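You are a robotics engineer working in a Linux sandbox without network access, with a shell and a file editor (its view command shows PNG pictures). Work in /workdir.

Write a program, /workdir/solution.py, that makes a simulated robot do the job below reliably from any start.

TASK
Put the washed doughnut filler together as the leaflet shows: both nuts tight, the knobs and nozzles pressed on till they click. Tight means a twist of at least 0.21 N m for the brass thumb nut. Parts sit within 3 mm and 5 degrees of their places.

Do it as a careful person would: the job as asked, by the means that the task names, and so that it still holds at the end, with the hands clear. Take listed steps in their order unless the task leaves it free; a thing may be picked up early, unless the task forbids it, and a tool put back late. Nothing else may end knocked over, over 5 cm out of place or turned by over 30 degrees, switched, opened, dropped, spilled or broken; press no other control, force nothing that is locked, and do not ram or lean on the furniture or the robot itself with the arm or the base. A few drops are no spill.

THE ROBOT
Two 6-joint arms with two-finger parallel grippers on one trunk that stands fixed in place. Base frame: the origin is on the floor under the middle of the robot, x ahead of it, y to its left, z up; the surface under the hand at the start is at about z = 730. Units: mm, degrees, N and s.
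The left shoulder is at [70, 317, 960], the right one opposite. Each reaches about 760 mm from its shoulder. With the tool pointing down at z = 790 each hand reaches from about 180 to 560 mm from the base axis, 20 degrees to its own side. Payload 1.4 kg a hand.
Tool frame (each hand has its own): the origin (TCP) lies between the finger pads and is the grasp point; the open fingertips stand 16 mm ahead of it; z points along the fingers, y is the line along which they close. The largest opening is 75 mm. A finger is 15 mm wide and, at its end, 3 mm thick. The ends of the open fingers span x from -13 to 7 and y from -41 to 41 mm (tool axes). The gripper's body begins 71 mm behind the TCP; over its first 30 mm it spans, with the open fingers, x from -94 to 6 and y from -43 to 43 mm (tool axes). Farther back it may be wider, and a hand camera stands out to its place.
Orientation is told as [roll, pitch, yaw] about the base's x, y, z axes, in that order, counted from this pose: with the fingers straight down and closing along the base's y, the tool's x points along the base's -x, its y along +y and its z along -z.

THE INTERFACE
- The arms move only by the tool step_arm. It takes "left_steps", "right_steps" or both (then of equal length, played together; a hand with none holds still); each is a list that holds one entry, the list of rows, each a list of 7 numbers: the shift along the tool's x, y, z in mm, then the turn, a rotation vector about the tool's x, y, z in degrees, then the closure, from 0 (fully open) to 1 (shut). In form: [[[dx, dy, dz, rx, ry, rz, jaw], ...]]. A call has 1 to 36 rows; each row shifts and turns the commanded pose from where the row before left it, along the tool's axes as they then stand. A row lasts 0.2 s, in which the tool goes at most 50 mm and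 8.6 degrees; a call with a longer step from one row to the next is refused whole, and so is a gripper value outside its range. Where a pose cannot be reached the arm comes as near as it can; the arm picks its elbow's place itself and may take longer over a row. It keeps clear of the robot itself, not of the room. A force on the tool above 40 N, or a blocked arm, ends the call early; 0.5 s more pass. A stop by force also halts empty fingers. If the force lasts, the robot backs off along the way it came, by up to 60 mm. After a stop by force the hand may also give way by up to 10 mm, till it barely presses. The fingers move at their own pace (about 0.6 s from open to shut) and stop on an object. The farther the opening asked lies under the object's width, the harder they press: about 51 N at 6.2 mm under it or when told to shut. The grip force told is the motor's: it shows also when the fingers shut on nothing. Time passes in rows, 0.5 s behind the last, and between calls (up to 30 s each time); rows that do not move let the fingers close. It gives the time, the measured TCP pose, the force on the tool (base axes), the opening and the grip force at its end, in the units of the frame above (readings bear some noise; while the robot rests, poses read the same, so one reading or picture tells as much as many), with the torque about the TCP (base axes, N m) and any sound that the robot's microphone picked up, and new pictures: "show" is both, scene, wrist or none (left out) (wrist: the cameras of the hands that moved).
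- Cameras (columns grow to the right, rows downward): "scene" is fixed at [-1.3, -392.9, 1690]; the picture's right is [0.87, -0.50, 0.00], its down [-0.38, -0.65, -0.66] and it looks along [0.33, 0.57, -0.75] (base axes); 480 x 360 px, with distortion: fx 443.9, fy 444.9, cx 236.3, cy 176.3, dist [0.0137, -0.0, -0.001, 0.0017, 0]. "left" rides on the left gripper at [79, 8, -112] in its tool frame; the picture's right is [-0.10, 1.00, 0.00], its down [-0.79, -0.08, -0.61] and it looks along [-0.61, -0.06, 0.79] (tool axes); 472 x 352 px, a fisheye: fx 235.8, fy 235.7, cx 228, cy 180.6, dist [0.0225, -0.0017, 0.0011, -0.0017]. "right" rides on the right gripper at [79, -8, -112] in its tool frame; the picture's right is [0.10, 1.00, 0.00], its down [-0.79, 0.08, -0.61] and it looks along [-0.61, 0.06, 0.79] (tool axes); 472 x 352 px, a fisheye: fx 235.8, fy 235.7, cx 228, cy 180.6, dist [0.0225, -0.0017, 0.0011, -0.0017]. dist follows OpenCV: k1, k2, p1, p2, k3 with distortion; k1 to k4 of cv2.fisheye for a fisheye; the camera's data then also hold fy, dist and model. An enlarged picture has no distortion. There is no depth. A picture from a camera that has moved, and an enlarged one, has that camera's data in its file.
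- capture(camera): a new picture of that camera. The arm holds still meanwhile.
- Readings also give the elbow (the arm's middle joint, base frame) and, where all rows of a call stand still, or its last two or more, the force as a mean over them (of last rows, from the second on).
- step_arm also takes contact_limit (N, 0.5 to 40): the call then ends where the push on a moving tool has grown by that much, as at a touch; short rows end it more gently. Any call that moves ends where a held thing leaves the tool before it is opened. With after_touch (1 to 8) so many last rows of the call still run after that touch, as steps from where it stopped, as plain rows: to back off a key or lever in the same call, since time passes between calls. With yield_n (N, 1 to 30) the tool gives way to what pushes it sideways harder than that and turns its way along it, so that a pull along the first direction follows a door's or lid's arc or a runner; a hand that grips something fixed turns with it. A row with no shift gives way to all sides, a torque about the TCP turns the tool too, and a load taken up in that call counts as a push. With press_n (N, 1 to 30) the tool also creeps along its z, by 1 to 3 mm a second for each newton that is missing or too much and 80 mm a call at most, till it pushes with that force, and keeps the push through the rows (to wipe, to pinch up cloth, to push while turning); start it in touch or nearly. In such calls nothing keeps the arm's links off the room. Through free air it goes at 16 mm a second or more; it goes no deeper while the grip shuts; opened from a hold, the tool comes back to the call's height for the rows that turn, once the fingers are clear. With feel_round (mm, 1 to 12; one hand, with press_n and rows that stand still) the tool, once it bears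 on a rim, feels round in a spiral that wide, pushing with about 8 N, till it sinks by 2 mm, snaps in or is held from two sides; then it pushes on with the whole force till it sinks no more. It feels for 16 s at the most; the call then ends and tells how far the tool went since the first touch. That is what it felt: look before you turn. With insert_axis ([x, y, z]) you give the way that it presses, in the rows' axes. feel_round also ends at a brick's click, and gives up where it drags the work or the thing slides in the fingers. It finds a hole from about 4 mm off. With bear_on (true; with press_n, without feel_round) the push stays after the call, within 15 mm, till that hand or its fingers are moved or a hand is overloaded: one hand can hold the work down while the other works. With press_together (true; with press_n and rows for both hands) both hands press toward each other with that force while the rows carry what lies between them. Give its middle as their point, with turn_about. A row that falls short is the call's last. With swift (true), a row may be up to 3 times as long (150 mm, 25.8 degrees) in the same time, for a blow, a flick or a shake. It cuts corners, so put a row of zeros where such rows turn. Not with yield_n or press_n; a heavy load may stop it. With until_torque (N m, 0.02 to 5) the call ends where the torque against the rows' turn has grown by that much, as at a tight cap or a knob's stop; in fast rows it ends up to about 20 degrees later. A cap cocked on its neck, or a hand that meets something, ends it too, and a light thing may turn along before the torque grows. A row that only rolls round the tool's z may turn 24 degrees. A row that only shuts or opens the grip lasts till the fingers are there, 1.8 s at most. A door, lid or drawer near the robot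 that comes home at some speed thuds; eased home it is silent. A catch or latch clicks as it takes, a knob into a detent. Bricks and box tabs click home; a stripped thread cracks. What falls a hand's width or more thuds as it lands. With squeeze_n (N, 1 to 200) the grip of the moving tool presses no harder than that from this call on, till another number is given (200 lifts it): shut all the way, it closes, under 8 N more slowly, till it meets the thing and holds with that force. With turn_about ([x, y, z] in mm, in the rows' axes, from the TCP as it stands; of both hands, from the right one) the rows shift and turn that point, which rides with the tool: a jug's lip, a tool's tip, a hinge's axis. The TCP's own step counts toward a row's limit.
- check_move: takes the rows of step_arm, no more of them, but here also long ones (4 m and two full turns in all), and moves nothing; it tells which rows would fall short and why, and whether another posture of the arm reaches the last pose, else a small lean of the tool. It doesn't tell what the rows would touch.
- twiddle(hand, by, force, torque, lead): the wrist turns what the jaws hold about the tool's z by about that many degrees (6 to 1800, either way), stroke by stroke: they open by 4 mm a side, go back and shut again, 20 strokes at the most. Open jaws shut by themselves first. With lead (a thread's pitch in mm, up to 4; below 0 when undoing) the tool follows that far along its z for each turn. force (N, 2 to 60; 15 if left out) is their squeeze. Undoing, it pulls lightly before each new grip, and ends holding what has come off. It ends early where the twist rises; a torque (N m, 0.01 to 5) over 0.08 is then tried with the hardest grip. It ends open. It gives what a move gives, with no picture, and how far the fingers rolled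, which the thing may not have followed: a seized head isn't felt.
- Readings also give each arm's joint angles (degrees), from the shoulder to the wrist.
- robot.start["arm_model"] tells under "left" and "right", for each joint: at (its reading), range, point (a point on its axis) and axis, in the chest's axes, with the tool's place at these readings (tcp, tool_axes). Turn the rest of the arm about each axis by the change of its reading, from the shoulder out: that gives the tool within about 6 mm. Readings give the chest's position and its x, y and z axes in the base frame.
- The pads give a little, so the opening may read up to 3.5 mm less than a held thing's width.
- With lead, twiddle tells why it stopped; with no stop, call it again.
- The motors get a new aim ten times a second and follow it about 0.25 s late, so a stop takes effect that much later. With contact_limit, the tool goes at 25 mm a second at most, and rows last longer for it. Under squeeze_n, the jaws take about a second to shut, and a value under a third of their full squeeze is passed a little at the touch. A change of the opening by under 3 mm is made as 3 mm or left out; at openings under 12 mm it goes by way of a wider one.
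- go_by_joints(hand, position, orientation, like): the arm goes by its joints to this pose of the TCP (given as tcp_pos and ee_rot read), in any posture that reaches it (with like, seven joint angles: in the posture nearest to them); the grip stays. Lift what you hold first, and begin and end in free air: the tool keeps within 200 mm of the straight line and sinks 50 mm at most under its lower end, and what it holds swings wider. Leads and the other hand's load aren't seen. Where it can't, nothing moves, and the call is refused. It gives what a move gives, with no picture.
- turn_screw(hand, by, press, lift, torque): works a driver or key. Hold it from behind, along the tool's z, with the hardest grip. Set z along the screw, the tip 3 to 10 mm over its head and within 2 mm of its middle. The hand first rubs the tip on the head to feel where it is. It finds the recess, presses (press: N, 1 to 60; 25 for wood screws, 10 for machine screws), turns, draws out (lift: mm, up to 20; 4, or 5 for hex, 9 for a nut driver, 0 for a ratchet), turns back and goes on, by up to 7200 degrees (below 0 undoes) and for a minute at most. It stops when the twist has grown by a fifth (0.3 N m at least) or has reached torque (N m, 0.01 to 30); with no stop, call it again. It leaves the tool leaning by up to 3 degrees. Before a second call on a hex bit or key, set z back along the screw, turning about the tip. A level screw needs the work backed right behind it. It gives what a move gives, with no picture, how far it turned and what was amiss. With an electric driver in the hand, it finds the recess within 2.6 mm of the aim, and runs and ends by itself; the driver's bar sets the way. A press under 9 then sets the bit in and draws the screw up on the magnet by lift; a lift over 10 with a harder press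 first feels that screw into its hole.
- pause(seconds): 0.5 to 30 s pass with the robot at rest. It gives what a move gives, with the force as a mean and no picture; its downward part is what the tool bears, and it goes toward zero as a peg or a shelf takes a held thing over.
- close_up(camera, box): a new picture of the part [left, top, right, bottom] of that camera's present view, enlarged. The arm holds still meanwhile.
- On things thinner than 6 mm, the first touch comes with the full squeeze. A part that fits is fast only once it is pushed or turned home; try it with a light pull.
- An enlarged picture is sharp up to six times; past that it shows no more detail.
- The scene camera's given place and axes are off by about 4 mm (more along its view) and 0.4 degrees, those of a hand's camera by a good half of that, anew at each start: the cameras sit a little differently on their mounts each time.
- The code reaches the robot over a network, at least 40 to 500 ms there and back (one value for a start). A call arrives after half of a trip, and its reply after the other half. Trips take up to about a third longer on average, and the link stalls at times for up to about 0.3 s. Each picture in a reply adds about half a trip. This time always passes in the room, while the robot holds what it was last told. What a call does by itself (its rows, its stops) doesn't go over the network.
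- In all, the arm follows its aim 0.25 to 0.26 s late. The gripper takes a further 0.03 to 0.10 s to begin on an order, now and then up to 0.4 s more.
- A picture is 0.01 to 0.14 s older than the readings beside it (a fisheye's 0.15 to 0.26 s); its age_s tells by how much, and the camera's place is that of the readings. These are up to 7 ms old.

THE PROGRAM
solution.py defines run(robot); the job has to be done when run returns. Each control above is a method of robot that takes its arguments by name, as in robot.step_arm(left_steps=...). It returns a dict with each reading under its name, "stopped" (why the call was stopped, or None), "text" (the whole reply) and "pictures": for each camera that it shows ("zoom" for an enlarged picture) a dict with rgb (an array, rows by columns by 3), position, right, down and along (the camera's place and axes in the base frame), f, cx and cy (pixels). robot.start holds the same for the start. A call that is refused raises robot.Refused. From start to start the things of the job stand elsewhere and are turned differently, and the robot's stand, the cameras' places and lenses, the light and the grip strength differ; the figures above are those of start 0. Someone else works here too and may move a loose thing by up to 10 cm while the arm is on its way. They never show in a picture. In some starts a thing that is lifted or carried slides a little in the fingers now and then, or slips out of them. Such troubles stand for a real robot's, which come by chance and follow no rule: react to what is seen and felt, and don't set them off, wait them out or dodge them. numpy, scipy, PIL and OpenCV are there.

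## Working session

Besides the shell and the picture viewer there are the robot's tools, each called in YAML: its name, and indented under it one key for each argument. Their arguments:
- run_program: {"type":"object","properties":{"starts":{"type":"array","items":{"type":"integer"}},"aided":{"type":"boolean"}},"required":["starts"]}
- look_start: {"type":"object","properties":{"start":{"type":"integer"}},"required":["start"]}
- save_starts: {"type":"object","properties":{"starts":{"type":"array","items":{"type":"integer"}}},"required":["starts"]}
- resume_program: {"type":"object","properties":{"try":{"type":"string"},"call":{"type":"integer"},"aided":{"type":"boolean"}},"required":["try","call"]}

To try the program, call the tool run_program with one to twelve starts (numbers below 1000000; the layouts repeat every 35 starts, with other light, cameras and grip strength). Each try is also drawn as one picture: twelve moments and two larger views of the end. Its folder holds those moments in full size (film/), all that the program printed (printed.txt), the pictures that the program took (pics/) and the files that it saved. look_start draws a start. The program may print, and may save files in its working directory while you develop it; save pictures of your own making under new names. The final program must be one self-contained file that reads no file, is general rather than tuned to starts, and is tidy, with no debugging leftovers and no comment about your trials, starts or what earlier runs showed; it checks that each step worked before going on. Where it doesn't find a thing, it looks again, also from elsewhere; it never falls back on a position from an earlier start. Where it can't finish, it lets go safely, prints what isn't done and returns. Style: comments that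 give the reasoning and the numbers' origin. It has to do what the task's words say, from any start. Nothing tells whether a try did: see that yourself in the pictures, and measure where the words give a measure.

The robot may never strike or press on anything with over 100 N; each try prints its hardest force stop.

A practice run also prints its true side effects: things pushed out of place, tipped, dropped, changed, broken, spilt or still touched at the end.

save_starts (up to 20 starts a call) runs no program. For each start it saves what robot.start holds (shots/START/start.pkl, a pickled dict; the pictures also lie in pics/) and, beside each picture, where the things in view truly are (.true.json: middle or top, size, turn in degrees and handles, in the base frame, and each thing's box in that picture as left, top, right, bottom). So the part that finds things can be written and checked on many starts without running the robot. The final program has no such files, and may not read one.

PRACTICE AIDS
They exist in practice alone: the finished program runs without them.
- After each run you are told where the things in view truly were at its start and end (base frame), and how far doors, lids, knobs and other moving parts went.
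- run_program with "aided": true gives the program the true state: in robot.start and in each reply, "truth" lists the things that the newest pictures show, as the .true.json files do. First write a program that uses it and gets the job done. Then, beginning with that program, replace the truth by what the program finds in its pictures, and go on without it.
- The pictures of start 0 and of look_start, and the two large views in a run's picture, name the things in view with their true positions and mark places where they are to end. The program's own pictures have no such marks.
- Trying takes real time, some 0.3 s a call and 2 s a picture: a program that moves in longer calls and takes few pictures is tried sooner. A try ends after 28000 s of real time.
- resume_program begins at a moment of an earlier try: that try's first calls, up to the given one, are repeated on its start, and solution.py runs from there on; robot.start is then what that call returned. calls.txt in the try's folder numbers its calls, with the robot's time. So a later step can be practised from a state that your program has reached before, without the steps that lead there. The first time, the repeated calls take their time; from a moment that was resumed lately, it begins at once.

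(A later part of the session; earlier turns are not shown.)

```bash
cd /workdir; cat src/i_bench.py
```

```text
# ---------------------------------------------------------------------------------------------
# Looking round the bench
# ---------------------------------------------------------------------------------------------
class Bench:
    """What is known of the bench, and the ways of finding out more."""

    def __init__(self, robot):
        self.scene = scene = Scene()
        self.left, self.right = (Arm(robot, scene, side) for side in ("left", "right"))
        self.left.other, self.right.other, self.body = self.right, self.left, scene.anchor
        self.watcher = Watcher(robot, scene, (self.left, self.right))
        self.deep_tray, self.flat_tray, self.leaflet, self.room = (
            scene.add(None, np.eye(4), [0] * 6, shape) for shape in (DEEP_TRAY, FLAT_TRAY, LEAFLET, ROOM))
        self.parts = [self.new_part(kind) for kind in [BALL] * 3 + [NUT] * 2 + [BARREL] * 3]
        self.trays = (self.deep_tray, DEEP_TRAY_HOLDS), (self.flat_tray, FLAT_TRAY_HOLDS)
        for tray, holds in self.trays:
            self.parts += [self.new_part(kind, tray, local) for kind, local in holds]
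        self.views, self.chance = [], np.random.default_rng(0)

    def new_part(self, kind, parent=None, local=np.eye(4)):
        part = self.scene.add(parent, local, SEATED, kind.shape)
        part.kind, part.lie, part.has_fallen = kind, LEVEL, False
        return part

    def picture(self, eye, points=None):
        """A view from an arm's camera or the watcher's: the whole of it, or enlarged round these points."""
        if points is None:
            return eye.view(eye.robot.capture(camera=eye.side)["pictures"][eye.side])
        eye.lens.pose = eye.camera.pose
        pixels, size = eye.lens.project(points), np.array(eye.lens.clear.shape[::-1])
        border, least = (8, 30) if eye is self.watcher else (15, 50)    # 30 px make the sharpest picture
        half = np.clip(np.ptp(pixels, axis=0).max() / 2 + border, least, 150)
        middle = np.clip((pixels.min(0) + pixels.max(0)) / 2, half + 1, size - 1 - half)
        box = [int(v) for v in (*(middle - half), *(middle + half))]
        return eye.view(eye.robot.close_up(camera=eye.side, box=box)["pictures"]["zoom"])

    def look(self, eye, points=None, without=()):
        """Take a picture and correct the scene by it. Gives the view."""
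        scene, view = self.scene, self.picture(eye, points)
        things = [thing for thing in scene.things if thing is not self.leaflet and thing not in without]
        before, is_rough = scene.save(), points is None or eye is self.watcher
        guess = scene.first_guess([thing for thing in things if thing is not eye.load], view) if is_rough else None
        matched, expected = sum(scene.fit(things, [view], 6, 4 if is_rough else 7, guess).values())
        note("look", eye, view, things, matched, expected)
        if matched < 0.25 * expected:   # a true match finds half of the edges or more
            scene.restore(before)
            view.pose = eye.camera.pose
        view.matched = matched * (matched > 0.3 * expected)
        return view

    def side_views(self, part, points, spots=None):
        """The watcher's view round these points, unless the part, or these spots of it, are hidden from it."""
        lens, spots = self.watcher.lens, apply(part.pose, part.shape.hull) if spots is None else spots
        lens.pose = self.watcher.camera.pose
        seen = lens.shows(spots) & in_sight(self.scene.solids([part]) + self.watcher.screens(), spots, lens.eye)
        views = [self.look(self.watcher, points, [part])] if seen.mean() > 0.2 else []
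        return [view for view in views if view.matched > 25]    # or else it is not known just where it looks

    def keep(self, view):
        """Keep a view for searching."""
        self.views.append(self.scene.kept(view, self.scene.things))

    def find_fixtures(self):
        """Look down from high up, to the front and to either side, till all four are found."""
        scene, arm = self.scene, self.left
        # The filler is bolted down before the left arm, with a tray on either side. Another kit lies farther right.
        wanted = [(self.body, (280, 540), (120, 380)), (self.deep_tray, (180, 480), (400, 640)),
                  (self.flat_tray, (240, 560), (-200, 80))]
        self.right.park()
        for azimuth, radius, tilt in ((25, 325, 3), (0, 325, 3), (-30, 325, 3), (-30, 380, 18), (-5, 380, 18),
                                      (30, 380, 18), (15, 285, 3), (-15, 285, 3), (40, 340, 8), (-40, 340, 8)):
            arm.find_way(joints_of(tool_at(arm, azimuth, radius, 990, tilt), arm.shoulder))
            was_lost = self.body not in scene.things
            view = self.look(arm) if scene.things else self.picture(arm)
            for fixture, xs, ys in wanted:
                if fixture not in scene.things:
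                    held = [part for part in self.parts if part.parent is fixture]
                    find_fixture(scene, [view], [fixture] + held, xs, ys)
            if self.body not in scene.things:
                continue
            if was_lost:
                scene.reset(self.room, self.body, np.eye(4), (5, 1, 0.3, 0, 0, 0.7))
                scene.things.append(self.room)
            self.keep(view)
            if len(self.views) >= 3 and all(fixture in scene.things for fixture, _, _ in wanted):
                x, y, _ = apply(self.body.pose, 230 * X[None])[0]    # the leaflet stands behind the filler
                find_fixture(scene, self.views, [self.leaflet], (x - 60, x + 60), (y - 140, y + 140), 0.28)
            if self.leaflet in scene.things:
                self.views = [scene.kept(view, scene.things) for view in self.views]
                return
        raise Mishap("the filler, its trays or its leaflet are not to be seen")

    def vantages(self, arm):
        """Tool poses to look from, well clear of what is known and above anything that is not."""
        poses = tool_at(arm, *lattice(range(-60, 81, 14), range(230, 600, 70), (880, 930, 980),
                                      (-12, 8, 28), (-85, 0, 85)).T)
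        joints = arm.readings_for(poses)
        clear = arm.gaps(np.nan_to_num(joints), 75, self.scene.solids([arm.load]), True).min(1) > 19
        # With the elbow bent more the arm nears the trunk, and stretched more it is less exact.
        return poses[clear & (arm.spare(joints) > 5) & (joints[:, 2] < 58) & (joints[:, 2] > -48)]

    def sights(self, arm, cameras, points, within=None):
        """How well each camera pose shows each point (within a part): 1 from 250 mm, less from farther off."""
        solids = self.scene.solids([part for part in self.parts if part.kind is BALL or part is within])
        merit, arm.lens.pose = np.zeros((len(cameras), len(points))), arm.camera.pose
        arm.lens.blind(arm.blinds() + [apply(load.pose, load.shape.hull) for load in [arm.load] if load])
        for row, arm.lens.pose in zip(merit, cameras):
            row[:] = arm.lens.shows(points) * (250 / norm(points - arm.lens.eye).clip(250)) ** 2
            row[row > 0] *= in_sight(solids, points[row > 0], arm.lens.eye)
        return merit

    def places(self, step, middle=None, radius=np.inf):
        """A lattice of places on the bench, as far as the arms reach."""
        places = apply(self.body.pose, lattice(np.arange(-220, 290, step), np.arange(-440, 520, step), [0]))
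        return places if middle is None else places[norm((places - middle)[:, :2]) < radius]

    def scan(self, places, most):
        """Take the views that add most to what the kept ones show of these places."""
        arm, solids = self.left, self.scene.solids()
        points = np.column_stack([places[:, :2], floor_at(solids, places) + 12])
        points = points[gap(solids, points, 12) > 8]
        poses = self.vantages(arm)
        poses = self.chance.permutation(poses)[:300]
        merits = self.sights(arm, poses @ arm.camera.local, points).clip(max=0.6)
        # Each place is to be seen twice, from 320 mm or less.
        need = 1.2 - self.sights(arm, [view.pose for view in self.views], points).clip(max=0.6).sum(0)
        chosen = []
        while len(chosen) < most:
            gains = (merits * need.clip(0) ** 2).sum(1)
            gains[chosen] = 0
            if gains.max() < 0.5:
                break
            chosen.append(np.argmax(gains))
            need -= merits[chosen[-1]]
        note("scan", len(points), len(chosen), (need > 0.6).mean(), (need > 1.1).mean())
        joints = list(arm.readings_for(poses[chosen])) if chosen else []
        while joints:
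            closest = joints.pop(np.argmin(norm((joints - arm.joints) * [2, 2, 2, 1, 1, 0.7])))
            with contextlib.suppress(Mishap):    # the other views will do
                arm.travel(arm.chain(closest)[-1])
                self.keep(self.look(arm))

    def go_to_see(self, *faces, within=None, stay=True):
        """Go where the camera best shows one of these faces (points, normal). Gives which one."""
        arm = self.left
        self.right.park()
        poses = np.concatenate([[arm.hand.pose], self.vantages(arm)])
        cameras, merits = poses @ arm.camera.local, []
        for points, normal in faces:
            sights = points.mean(0) - place_of(cameras)
            slant, off_centre = angle(-sights, normal), angle(cameras[:, :3, 2], sights)
            # From 35 degrees off its normal, a face shows and so does how far away it is.
            merits.append(self.sights(arm, cameras, points, within).mean(1) * np.interp(slant, (52, 70), (1, 0.1))
                          * np.exp(-((slant - 35) / 50) ** 2 - (off_centre / 60) ** 2))
        worth = np.max(merits, 0) / (1 + norm(place_of(poses) - place_of(arm.hand.pose)) / 1500) + 1e-6
        worth[0] *= stay
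        for best in peaks(worth, place_of(poses), 4, 30):
            with contextlib.suppress(Mishap):
                if best:
                    arm.travel(poses[best])
                return np.argmax(merits, 0)[best]
        raise Mishap("there is no way to a place to look from")

    def confirm(self, arm, part, doubt):
        """Look at a part from where the hand is, and fit it anew. If it is not there, it is lost."""
        scene, hull = self.scene, part.shape.hull + 8 * unit(part.shape.hull)
        views = [self.look(arm, without=[part]), self.look(arm, apply(part.pose, hull), [part]),
                 *self.side_views(part, apply(part.pose, hull))]
        scene.set_down(part, part.pose, doubt)
        if doubt is SUNK:
            shifts = lattice(*[np.arange(-2, 2.1)] * 2, np.arange(-4, 6.1)) @ part.local[:3, :3].T
        else:
            shifts = lattice(*[np.linspace(-1, 1, 41) * (2 if doubt is SEATED else 16)] * 2, [0])
        if refit(scene, part, doubt, views, shifts) < PLAIN:
            scene.lose(part)
            raise Mishap(f"the {part.kind.name} is not where it was")
        return views[1]

    def look_over(self, part, doubt):
        """Confirm a part from above. At a grazing angle, a shift along the line of sight does not show."""
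        self.go_to_see((apply(part.pose, part.shape.skin), Z), within=part)
        self.confirm(self.left, part, doubt)

    def tell_ends(self, part, doubt):
        """Confirm a part, and which way round it is, by the ring that only its foot shows."""
        radius, heights = MARKS[part.kind]
        ends = np.array([np.eye(4), turn(X, 180)]) @ shift(part.kind.size[2] / 2 * Z)
        seen = self.go_to_see(*[(apply(end, 8 * circle(5) + Z), end[:3, 2]) for end in part.pose @ ends])
        view = self.confirm(self.left, part, doubt)
        end = part.pose @ ends[seen]
        tangents = np.cross(Z, circle(30)) @ end[:3, :3].T
        slack = np.full(30, 0.7 * view.focal[0] / norm(view.eye - place_of(end)))
        ring = max(view.edges_near(view.lines(apply(end, radius * circle(30) + off), tangents), slack)[1].mean()
                   for off in lattice((-1.5, 0, 1.5), (-1.5, 0, 1.5), heights))
        note("ends", part, seen, ring)
        if (ring > 0.3) != seen:    # most of it is found where it is there, and a tenth where it is not
            part.local = part.local @ shift(heights[-1] * Z) @ turn(X, 180)
            self.confirm(self.left, part, doubt)

    def best_fit(self, part, guesses, close):
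        """How a part lies, as (likeness, pose, doubt), by enlarged views and by guesses (pose, doubt)."""
        scene, views, results = self.scene, self.views[-12:], []

        def best_with(guesses):
            for pose, doubt in guesses:
                settle(scene, part, pose, doubt, views)
                score = settle(scene, part, part.pose, doubt, close, 6)
                results.append((score * (0.85 if doubt in (ASKEW, LEANING) else 1), part.pose, doubt))
            return max(results, key=lambda result: result[0])

        (score, pose, doubt), middle = best_with(guesses), place_of(guesses[0][0])
        if score < 1.6 * PLAIN:    # it may lie otherwise than guessed
            found = find_part(scene, part, [views[-1], *close], self.places(3, middle, 24), 2)
            score, pose, doubt = best_with(item[1:] for item in found)
        if score < 1.6 * PLAIN and part.kind in SMALL:    # or any way at all, half in a pocket
            middle = blot(scene, part, views + close, middle)
            note("blot", middle)
            if middle is not None:
                found = find_any_way(scene, part, close, middle, self.chance)
                score, pose, doubt = best_with(item[1:] for item in found)
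        if 0.6 * PLAIN < score < 1.6 * PLAIN and part.kind is not BALL:
            found = find_near(scene, part, views + close, pose, LEANING, self.chance)
            score, pose, doubt = best_with(item[1:] for item in found)
        if score > 0.6 * PLAIN and part.kind is KNOB:    # or the other way round
            score, pose, doubt = best_with([(pose @ turn(X, 180), doubt)])
        if 0.6 * PLAIN < score < PLAIN:    # the two cameras may disagree by some mm; the nearer one decides
            score = max(score, 0.75 * settle(scene, part, pose, doubt, close[:1], 12))
        note("inspect", part, [r[0] for r in results] + [score], pose, close)
        return score, pose, doubt

    def inspect(self, part, guesses):
        """Go close, and keep the guess (pose, doubt) that enlarged views bear out, if any."""
        scene, arm, middle = self.scene, self.left, place_of(guesses[0][0])
        spots = middle + 0.5 * part.kind.size.min() * np.array([X, -X, Y, -Y, Z])
        self.go_to_see((spots, Z))
        wide, points = self.look(arm), middle + 0.6 * part.kind.size.max() * np.vstack([np.eye(3), -np.eye(3)])
        close = [self.picture(arm, points), *self.side_views(part, points, spots)]
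        self.views.append(scene.kept(wide, scene.things))
        score, pose, doubt = self.best_fit(part, guesses, [scene.kept(view, scene.things) for view in close])
        if score > PLAIN:
            scene.set_down(part, pose, doubt)
            scene.things.append(part)
            part.lie = doubt
            if part.kind in MARKS:
                self.tell_ends(part, doubt)

    def holders(self, kind):
        """The poses of the trays' empty holders for such a part."""
        poses = [tray.pose @ local for tray, holds in self.trays for held, local in holds if held is kind]
        return [pose for pose in poses if gap(self.scene.solids(), place_of(pose)) > 0]

    def search(self, parts, places, holes):
        """Search the kept views for these parts, all of one kind, and inspect what turns up."""
        scene = self.scene
        found = find_part(scene, parts[0], self.views, places, 20)
        for pose in holes:
            found.append((settle(scene, parts[0], pose, SUNK, self.views), parts[0].pose, SUNK))
            if found[-1][0] < 2 * PLAIN:
                found += find_near(scene, parts[0], self.views, pose, ASKEW, self.chance)
        found.sort(key=lambda item: -item[0])
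        for _ in range(len(parts) + 3):
            if not parts or not found or found[0][0] < 0.08:
                break
            spots = np.array([place_of(pose) for _, pose, _ in found])
            near = norm(spots - spots[0]) < 0.8 * parts[0].kind.size.min()
            with contextlib.suppress(Mishap):
                self.inspect(parts[0], [item[1:] for item, is_near in zip(found, near) if is_near][:4])
            if parts[0] in scene.things:
                self.views = [scene.kept(view, parts[:1]) for view in self.views]
                parts.pop(0)
            found = [item for item, is_near in zip(found, near) if not is_near]

    def lost(self, kind):
        return [part for part in self.parts if part.kind is kind and part not in self.scene.things]

    def find_parts(self, kinds, middle=None, radius=np.inf, holes=()):
        """Look for the parts of these kinds whose place is not known, also in the given holes."""
        self.scan(self.places(25, middle, radius), 12)
        for view in self.views:
            view.pose = view.camera.pose
        for kind in kinds:
            if self.lost(kind):
                self.search(self.lost(kind), self.places(4, middle, radius), [*holes, *self.holders(kind)])
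```

```bash
cd /workdir; cat src/k_job.py | head -420
```

```text
# ---------------------------------------------------------------------------------------------
# The job
# ---------------------------------------------------------------------------------------------
PITCH = 1.25          # of the studs' M8 thread
NUT_START = 150.8     # a nut's middle where its thread meets the stud's
NUT_TIGHT = 143.0     # and where it stands on the plate


def leaflet_seats():
    """The leaflet's steps, in its order. Heights are those of the parts' middles."""
    def row(kind, ys, z, *numbers):
        return [Seat(kind, shift((0, y, z)), *numbers) for y in ys]
    # The fingers do not fit into a valve seat, so a ball is let go at its mouth. A nozzle holds
    # on by itself 5 mm before its click, which is as near as the hand may come to the plate.
    return (row(BALL, ROW, 56, 34, 0, 29) + row(BARREL, ROW, 97, 8, 5) + row(PLATE, [0], 129, 29, 6)
            + row(NUT, STUDS, NUT_START, 8, 3) + row(PISTON, ROW, 130.3, 64, 10) + row(BAR, [0], 172.2, 24, 6)
            + row(KNOB, ROW, 191, 11.5, 2)
            + [Seat(NOZZLE, shift((-71.5, y, 50.6)) @ turn(Y, -90), 16.5, 6, 5) for y in ROW])


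class Job(Hands):
    def __init__(self, robot):
        super().__init__(robot)
        self.seats = leaflet_seats()
        self.nuts = [seat for seat in self.seats if seat.kind is NUT]

    def prepare(self, whim):
        """Find the filler, its trays and its parts. A part that is missed is looked for again in its turn."""
        self.left.relax()
        self.right.relax()
        if self.leaflet not in self.scene.things:
            self.find_fixtures()
            self.left.park()    # out of the watcher's way, whose place is told from the filler and the trays
            self.look(self.watcher, apply(self.body.pose, 190 * circle(8) + 50 * Z))
        for _ in range(2):
            if any(self.lost(kind) for kind in KINDS):
                self.find_parts(KINDS)

    # ----- Choosing what to take, and how
    def loose(self, kind):
        placed = [seat.part for seat in self.seats]
        return [part for part in self.parts if part.kind is kind and part in self.scene.things and part not in placed]

    def resting_places(self, part, shunned=None):
        """The empty holders, and the clearest spots of the bench with each way the part can lie."""
        kind, to_body = part.kind, inverse(self.body.pose)
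        solids = self.scene.solids([part]) + STAND.solids
        raised = [solid for solid in solids if place_of(solid[0])[2] > BENCH]
        rests = []    # pose, depth and cost
        if kind in (NOZZLE, PISTON) and not shunned:
            rests = [(pose, 14 * (kind is PISTON), 0) for pose in self.holders(kind)]
        places = apply(self.body.pose, lattice(range(-130, 260, 15), range(-420, 440, 15), [0]))
        if shunned:
            places = places[norm(places - place_of(shunned.pose)) > 190]
        room = gap(raised, places + 10 * Z, 150) - np.abs(norm((places - self.left.shoulder)[:, :2]) - 340) / 3
        for i in peaks(room + 30, places, 4, 100):
            for rest in kind.rests if kind.is_round else kind.rests[:1]:
                lies = kind.is_round and abs(rest[2, 2]) < 0.5    # and so it may roll
                for yaw in range(0, 360, 30) if lies else [0] if kind.is_round else range(0, 180, 30):
                    pose = shift(places[i] + kind.height(rest) * Z) @ turn(Z, yaw) @ rest
                    if gap(raised, apply(pose, kind.shape.hull)).min() > 12:
                        rests.append((pose, 0, 1 + 2 * lies))
        return [Seat(kind, shift(place_of(local)), depth, 3 * (depth > 0), 0, shift(-place_of(local)) @ local, cost)
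                for local, depth, cost in ((to_body @ pose, depth, cost) for pose, depth, cost in rests)]

    def taking(self, arm, part, pose=None, without=(), limit=np.inf):
        """What it costs to take a part with each of its grasps that costs under a limit, and the tool poses."""
        grasps = grasps_of(part.kind)
        extra, solids = np.array([grasp.cost for grasp in grasps]), self.scene.solids([part, *without])
        poses = (part.pose if pose is None else pose) @ part.kind.spins
        costs, tools = efforts(arm, poses, grasps, part.kind.lift, solids, extra < limit)
        return costs + extra, tools

    def plan(self, parts, seat, whim, shunned=None):
        """The cheapest first move of one of these parts to the seat: (arm, part, grasp, tool, where to).

        Without a seat, the part is to be put down away from the shunned one. A whim adds chance
        to the costs, so that a step that went wrong is tried another way.
        """
        grasps, plans = grasps_of(parts[0].kind), [(np.inf,)]
        extra = np.array([grasp.cost for grasp in grasps])
        seating = self.seat_efforts(self.left, parts[0], seat, grasps)[0] if seat else 0
        # The usual ways are tried first: (arm, by way of a resting place, dearest grasp, good enough).
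        ways = ((self.left, False, 3, 8), (self.left, True, 3, 14), (self.left, False, 99, 14),
                (self.left, True, 99, 20), (self.right, True, 99, np.inf))
        for arm, staged, limit, enough in ways:
            for part in parts if seat or staged else []:
                taking, tools = self.taking(arm, part, limit=limit)
                taking += whim * (self.chance.random(len(grasps)) + self.chance.random())
                taking -= 20 * bool(seat and self.is_in(part, seat))    # it only needs pressing home
                for place in self.resting_places(part, shunned) if staged and np.isfinite(taking).any() else [seat]:
                    first, then = taking + seating, 0
                    if place is not seat:
                        first = taking + self.seat_efforts(arm, part, place, grasps, np.isfinite(taking))[0]
                        wanted = np.isfinite(seating) & (extra < 3) & (first.min() + 2 + place.cost < min(plans)[0])
                        retaking = extra + self.seat_efforts(self.left, part, place, grasps, wanted)[0]
                        then = 2 + place.cost + (retaking + seating).min()
                    best = first.argmin()
                    plans.append((first[best] + then, len(plans), arm, part, grasps[best], tools[best], place))
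            cost, *plan = min(plans)
            if cost < enough + 2 * whim:
                note("plan", plan[1].side, staged, cost, plan[2], plan[3].pose, self.above(plan[5], 0))
                return plan[1:]

    def find_again(self, parts, holes=()):
        """Look afresh for parts that have gone astray: near where they were last, then all over the bench."""
        for part, middle in [(part, place_of(part.pose)) for part in parts if part.parent]:
            if part not in self.scene.things:
                self.views = []
                self.find_parts([part.kind], middle, 140, holes)
        if any(part not in self.scene.things for part in parts):
            self.find_parts({part.kind for part in parts}, holes=holes)

    def take(self, arm, part, grasp, tool, seat=None):
        """Grip a part and lift it, unless it is in its seat already."""
        is_in = seat and self.is_in(part, seat)
        self.pick(arm, part, grasp, tool, SUNK if is_in else part.lie)
        if not is_in:    # less high under an overhang
            shares = np.linspace(0.2, 1, 5)
            lifted = shift(np.outer(shares, part.kind.lift)) @ arm.hand.pose
            room = arm.gaps(np.nan_to_num(arm.readings_for(lifted)), arm.opening, self.scene.solids([part]), True)
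            arm.glide(lifted[np.argmax(room.min(1).clip(max=4) + shares)])

    def transfer(self, parts, seat, whim, shunned=None):
        """Bring one of these parts to a seat, or else aside, whatever has to be done first. Gives the part."""
        for _ in range(10):
            if any(part not in self.scene.things for part in parts):
                raise Mishap(f"a {parts[0].kind.name} is not to be seen")
            plan = self.plan(parts, seat, whim, shunned)
            if not plan:
                self.make_room(parts, whim, shunned)
                continue
            arm, part, grasp, tool, place = plan
            self.take(arm, part, grasp, tool, seat)
            self.put(arm, place)
            if place is not seat:
                self.look_over(part, LEVEL)
            if place is seat or not seat:
                return part
        raise Mishap(f"no {parts[0].kind.name} comes to lie as needed")

    # ----- Parts that the hand cannot get at
    def make_room(self, parts, whim, shunned):
        """Put aside one loose part that is in the way of these. If none is, push one of them into the open."""
        options = []
        for part in parts:
            others = [other for kind in KINDS for other in self.loose(kind) if other not in (part, shunned)]
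            others = sorted((other for other in others if norm(place_of(other.pose) - place_of(part.pose)) < 260),
                            key=lambda other: -norm(place_of(other.pose) - place_of(part.pose)))
            least = self.taking(self.left, part, without=others)[0].min()
            for other in others if np.isfinite(least) else []:   # leave as many as may stay
                rest = [one for one in others if one is not other]
                if self.taking(self.left, part, without=rest)[0].min() < least + 3:
                    others = rest
            if others and np.isfinite(least):
                options.append((len(others), len(options), others[-1], part))
        note("room", [(option[0], option[2]) for option in options])
        if options:
            self.transfer([min(options)[2]], None, whim, min(options)[3])
        elif self.left.margin > GRAZING:
            self.left.margin = self.right.margin = GRAZING
        else:
            self.sweep(parts[self.chance.integers(len(parts))])

    def pokes(self, part, way, poker, grasps):
        """What it costs to push a part this way with each grasp of a poker, and the tool poses."""
        kind, solids = poker.kind if poker else TIPS, self.scene.solids([part, poker])
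        own, raised = part.shape.solids_at(part.pose), [solid for solid in solids if place_of(solid[0])[2] > BENCH]
        across, offsets = np.cross(Z, way), apply(part.pose, part.shape.hull) - place_of(part.pose)
        # The poker stands 5 mm behind the part, with its foot 4.5 mm over the part's; off centre along a wall.
        behind = 5 + kind.size[0] / 2 - (offsets[np.abs(offsets @ across) < kind.size[0] / 2 + 8] @ way).min()
        feet = place_of(part.pose) - behind * way + (4.5 - part.kind.height(part.pose)) * Z
        stances = shift(feet + np.outer((0, 3, -3, 6, -6), across))[:, None] @ LEANS[:None if poker else 1]
        stances = stances @ shift(kind.size[2] / 2 * Z)
        hulls = apply(stances, kind.shape.hull)
        rooms = np.min([gap(own, hulls, 3), *(gap(raised, hulls + far * way, 3) for far in range(0, 41, 8))], (0, -1))
        stances = stances[rooms.argmax(0), range(rooms.shape[1])][rooms.max(0) > rooms.max() - 1]
        shut = [Grasp(grasp.pose, grasp.width, grasp.width) for grasp in grasps]
        costs, tools = efforts(self.left, (stances[:, None] @ kind.spins).reshape(-1, 4, 4), shut, 38 * way, solids,
                               rooms.max() > 0.5, 0, own)
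        return costs + 3 - rooms.max(), tools

    def plan_push(self, part, poker=None, grasps=POKES, extra=0):
        """The best way to push a part into the open with a poker or the fingertips: (way, grasp, tool)."""
        raised = [solid for solid in self.scene.solids([part, poker]) if place_of(solid[0])[2] > BENCH]
        hull, plans, pokes = apply(part.pose, part.shape.hull), [(np.inf,)], {}
        for far in range(30, 181, 25):
            for i, way in enumerate(circle(24)):
                track = hull + np.linspace(0, far, far // 8)[:, None, None] * way
                if np.isfinite(pokes.get(i, [0])[0]).any() and (gap(raised, track) > gap(raised, hull, 3) - 1).all():
                    then = self.taking(self.left, part, shift(far * way) @ part.pose, [poker], 3)[0].min()
                    if then + far / 25 < min(plans)[0]:
                        costs, tools = pokes[i] = pokes.get(i) or self.pokes(part, way, poker, grasps)
                        best = (costs + extra).argmin()
                        plans.append((then + far / 25 + (costs + extra)[best], len(plans), way, best, tools[best]))
            if min(plans)[0] < 6 + far / 15:
                break
        note("push", "piston" if poker else "tips", min(plans)[0], far, min(plans)[2:4])
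        return min(plans)[2:] if np.isfinite(min(plans)[0]) else None

    def take_poker(self, part):
        """Take a piston as a longer finger, held so that it can push this part."""
        arm, grasps = self.left, grasps_of(PISTON)
        options = [(*self.taking(arm, poker, limit=2), poker) for poker in self.loose(PISTON) if poker is not part]
        for costs, tools, poker in sorted(options, key=lambda option: option[0].min()):
            usable = np.flatnonzero(np.isfinite(costs))
            push = len(usable) and self.plan_push(part, poker, grasps[usable], costs[usable])
            if push:
                return self.take(arm, poker, grasps[usable[push[1]]], tools[usable[push[1]]])

    def sweep(self, part):
        """Push a part out of a nook with the fingertips or, where the hand has no room, with a piston."""
        arm = self.left
        for _ in range(12):
            push = self.plan_push(part, arm.load, [arm.held()] if arm.load else POKES)
            if not push:
                if arm.load:    # it is to be held another way
                    self.clear_hand(arm)
                    continue
                self.take_poker(part)
                if arm.load:
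                    continue
                self.scene.lose(part)    # another look may tell otherwise
                raise Mishap(f"the {part.kind.name} lies where it cannot be got at")
            way, _, tool = push
            lifts = shift(np.outer((25, 15, 8, 0), Z))
            if not arm.load:
                arm.grip(0, 20)
            arm.travel(arm.first_free(lifts @ tool))
            self.look(arm)
            arm.settle(tool, 1.5)
            # Round on round, the part would slip aside on a longer push. Going slowly lets no ball run on.
            arm.glide(shift(35 * way) @ tool, 2)
            self.scene.set_down(part, shift(30 * way) @ part.pose, part.lie)
            arm.glide(arm.first_free(lifts @ shift(26 * way) @ tool))
            with contextlib.suppress(Mishap):
                self.look_over(part, part.lie)
            self.find_again([part])
            if part not in self.scene.things or self.taking(arm, part, without=[arm.load], limit=3)[0].min() < 6:
                break
        self.clear_hand(arm)

    # ----- One step of the leaflet
    def fill(self, seat, whim):
        """One part of one step of the leaflet."""
        astray = [part for kind in KINDS for part in self.lost(kind) if part.parent or kind is seat.kind]
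        self.find_again(astray, [self.above(seat, 0)] if seat.force else [])
        if not self.loose(seat.kind):
            raise Mishap(f"no {seat.kind.name} is to be seen")
        there = [part for part in self.loose(seat.kind) if self.is_in(part, seat)]
        if there and seat.kind in (BALL, NOZZLE):    # left by an earlier try; these are not gripped again
            part = there[0]
            self.go_to_see((place_of(part.pose) + 8 * Z + 3 * circle(5), Z))
        else:
            part = self.transfer(there or self.loose(seat.kind), seat, whim)
        if part.kind is NOZZLE and seat.needs_click:
            self.confirm(self.left, part, SUNK)
            note("half on", self.offset(part, seat), self.skew(part, seat))
            if not self.is_in(part, seat):
                raise Mishap("the nozzle is not on its spigot")
            self.prod(self.left, part, seat)
            if not seat.needs_click:
                self.scene.set_down(part, self.above(seat, 0), SUNK)
        self.check(seat, part)

    def check(self, seat, part):
        """Look at a part that has just been put in its seat, and take it as done if it sits well."""
        arm, scene = self.left, self.scene
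        if part.kind is BALL:   # it shows only as a red spot at the bottom of its seat
            self.look(arm)
            top = place_of(part.pose) + 8 * Z + 3 * circle(8)
            redness = self.picture(arm, top).tint(top, RED).mean()
            note("ball", redness)
            if redness < 0.3:
                scene.lose(part)
                raise Mishap("the ball is not in its seat")
        else:
            if part.kind is BARREL:
                self.tell_ends(part, SUNK)
            else:
                self.confirm(arm, part, SUNK)
            note("placed", self.offset(part, seat), self.skew(part, seat))
            *off, height = self.offset(part, seat)
            # One look is good to 3 mm; a part that has missed its seat stands 8 mm high or more.
            if norm(off) > 4.5 or height > 5.5 or self.skew(part, seat) > 5:
                raise Mishap(f"the {part.kind.name} does not sit right")
            if seat.needs_click:
                raise Mishap(f"the {part.kind.name} has not clicked")
        scene.set_down(part, self.above(seat, 0), (0.4, 0.4, 0.4, 0.3, 0.3, 0.3))
        seat.part = part

    def clear_hand(self, arm, seat=None, whim=0):
        """Put down what the hand holds, drawing it out first if it is partly in the seat."""
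        part = arm.load
        if part and seat and norm(self.offset(part, seat)[:2]) < 15:
            outs = (np.array([16, 11, 6]) + seat.depth - self.offset(part, seat)[2]).clip(0)
            arm.glide(arm.first_free(shift(np.outer(outs, self.mouth(seat)[:3, 2])) @ arm.hand.pose))
        if part:
            part.grasp = arm.held()
            places = self.resting_places(part)
            for short in 0, 3, 7, 15:    # fingers that reach lower than the part have to let it go from above
                for place in places:
                    place.short, place.force = short, place.force * (not short)
                costs = [place.cost + self.seat_efforts(arm, part, place, [part.grasp])[0][0] for place in places]
                if np.isfinite(min(costs)):
                    break
            self.put(arm, places[np.argmin(costs + whim * self.chance.random(len(costs)))])

    # ----- The nuts
    def over_nut(self, seat, rolls, heights):
        """Tool poses in line with a nut's stud, rolled clockwise. The pads then span the nut's rim."""
        mouth = self.mouth(seat)
        facing = np.degrees(np.arctan2(*(place_of(mouth) - self.left.shoulder)[1::-1])) - turn_of(mouth)[2]
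        return mouth @ shift(np.multiply.outer(np.add(heights, 12), Z)) @ turn(Z, facing - rolls) @ DOWN @ shift(2 * X)

    def half_turns(self, seat, most, twist=None):
        """Turn a nut down by half turns: lightly, or with the hardest grip till it takes a twist."""
        arm, nut, rolls = self.left, seat.part, np.linspace(-90, 90, 19)
        arm.grip(42)
        arm.travel(self.over_nut(seat, -90, self.offset(nut, seat)[2] + 25))
        self.look(arm)
        self.look(arm, apply(nut.pose, nut.shape.hull))
        try:
            for count in range(most):
                height = self.offset(nut, seat)[2]
                if count:
                    arm.follow(arm.readings_for(self.over_nut(seat, rolls[::-1], height)), 100, swift=True)
                arm.settle(self.over_nut(seat, -90, height), 1.3, 2)
                arm.grip(0, 200 if twist else 12)
                if not 23 < arm.opening < 31:
                    raise Mishap("the fingers missed the nut")
                heights = np.maximum(height - (rolls + 90) / 360 * PITCH, NUT_TIGHT - NUT_START)
                aims = arm.readings_for(self.over_nut(seat, rolls, heights))
                aims += arm.sag() + arm.give(-1.5 * Z, place_of(nut.pose))    # a light push starts the thread
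                if not twist:
                    arm.steer(aims, 100, swift=True, until_torque=0.25)
                elif self.twist(aims, twist):
                    return
                self.scene.set_down(nut, self.above(seat, heights[-1]), (0.3, 0.3, 0.1, 0.3, 0.3, 0))
                arm.grip(42)
            if twist:
                raise Mishap("the nut does not get tight")
        finally:
            arm.back_off(42)

    def twist(self, aims, wanted):
        """Roll the gripped nut through these aims in small steps, till it takes the wanted twist."""
        arm, at, felt = self.left, 0.0, 0.0
        while at < len(aims) - 1:
            at = min(at + (1.2 if felt < 0.15 else 0.6), len(aims) - 1)    # 12 or 6 degrees
            arm.steer([np.array([np.interp(at, range(len(aims)), angles) for angles in aims.T])], 20)
            # The last joint's spring tells the twist, less 0.9 degrees of friction; so does its motor.
            felt = (STIFFNESS[5] * (arm.joints[5] - arm.aims[5] - 0.9) + arm.reply["left_wrist_torque"][2]) / 2
            note("twist", at, felt, arm.aims[5] - arm.joints[5], arm.reply["left_wrist_torque"][2], arm.opening)
            if felt > wanted:
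                return True

    def steps(self):
        """The steps of the job in order, as (what it is, its seat, what to call with a whim)."""
        yield "find the parts", None, self.prepare
        for seat in self.seats:
            yield f"put on a {seat.kind.name}", seat, functools.partial(self.fill, seat)
            if seat is self.nuts[-1]:
                # One nut alone would lever the plate up, so both are first run down to 1 mm over it.
                for nut in self.nuts:
                    yield "run a nut down", nut, lambda whim, nut=nut: self.half_turns(nut, round(
                        (self.offset(nut.part, nut)[2] + NUT_START - NUT_TIGHT - 1) / (PITCH / 2)))
                # 0.21 N m are asked; the grip turns over the nut's corners at about 0.5.
                for nut, twist in zip(self.nuts + self.nuts[:1], (0.2, 0.36, 0.36)):
                    yield "tighten a nut", nut, lambda whim, nut=nut, twist=twist: self.half_turns(nut, 14, twist)

    def persist(self, seat, action, tries=8):
        """Do a step, and again another way as long as it goes wrong."""
        for count in range(tries):
            try:
                for arm in self.left, self.right:
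                    arm.margin = np.interp(count, (1, 4), (CLEAR, GRAZING))
                    self.clear_hand(arm, seat, count)
                return action(2.0 * min(count, 4))
            except (Mishap, ValueError) as mishap:    # the latter comes of a fit or a pose that is degenerate
                note("MISHAP", mishap, traceback.format_exc() * isinstance(mishap, ValueError))
                if count == tries - 1:
                    raise Mishap(mishap) from None

    def withdraw(self):
        """Put down whatever is held, and take the hands out of the way."""
        for arm in self.left, self.right:
            with contextlib.suppress(Mishap):
                self.persist(None, lambda whim: arm.park(), 3)


def run(robot):
    job = Job(robot)
    steps = list(job.steps())
    try:
        while steps:
            job.persist(*steps[0][1:])
            steps.pop(0)
        print("The filler is put together.")
    except Mishap as mishap:
        print(f"Stopped because {mishap}. Not done: " + "; ".join(step[0] for step in steps))
    finally:
        job.withdraw()
```

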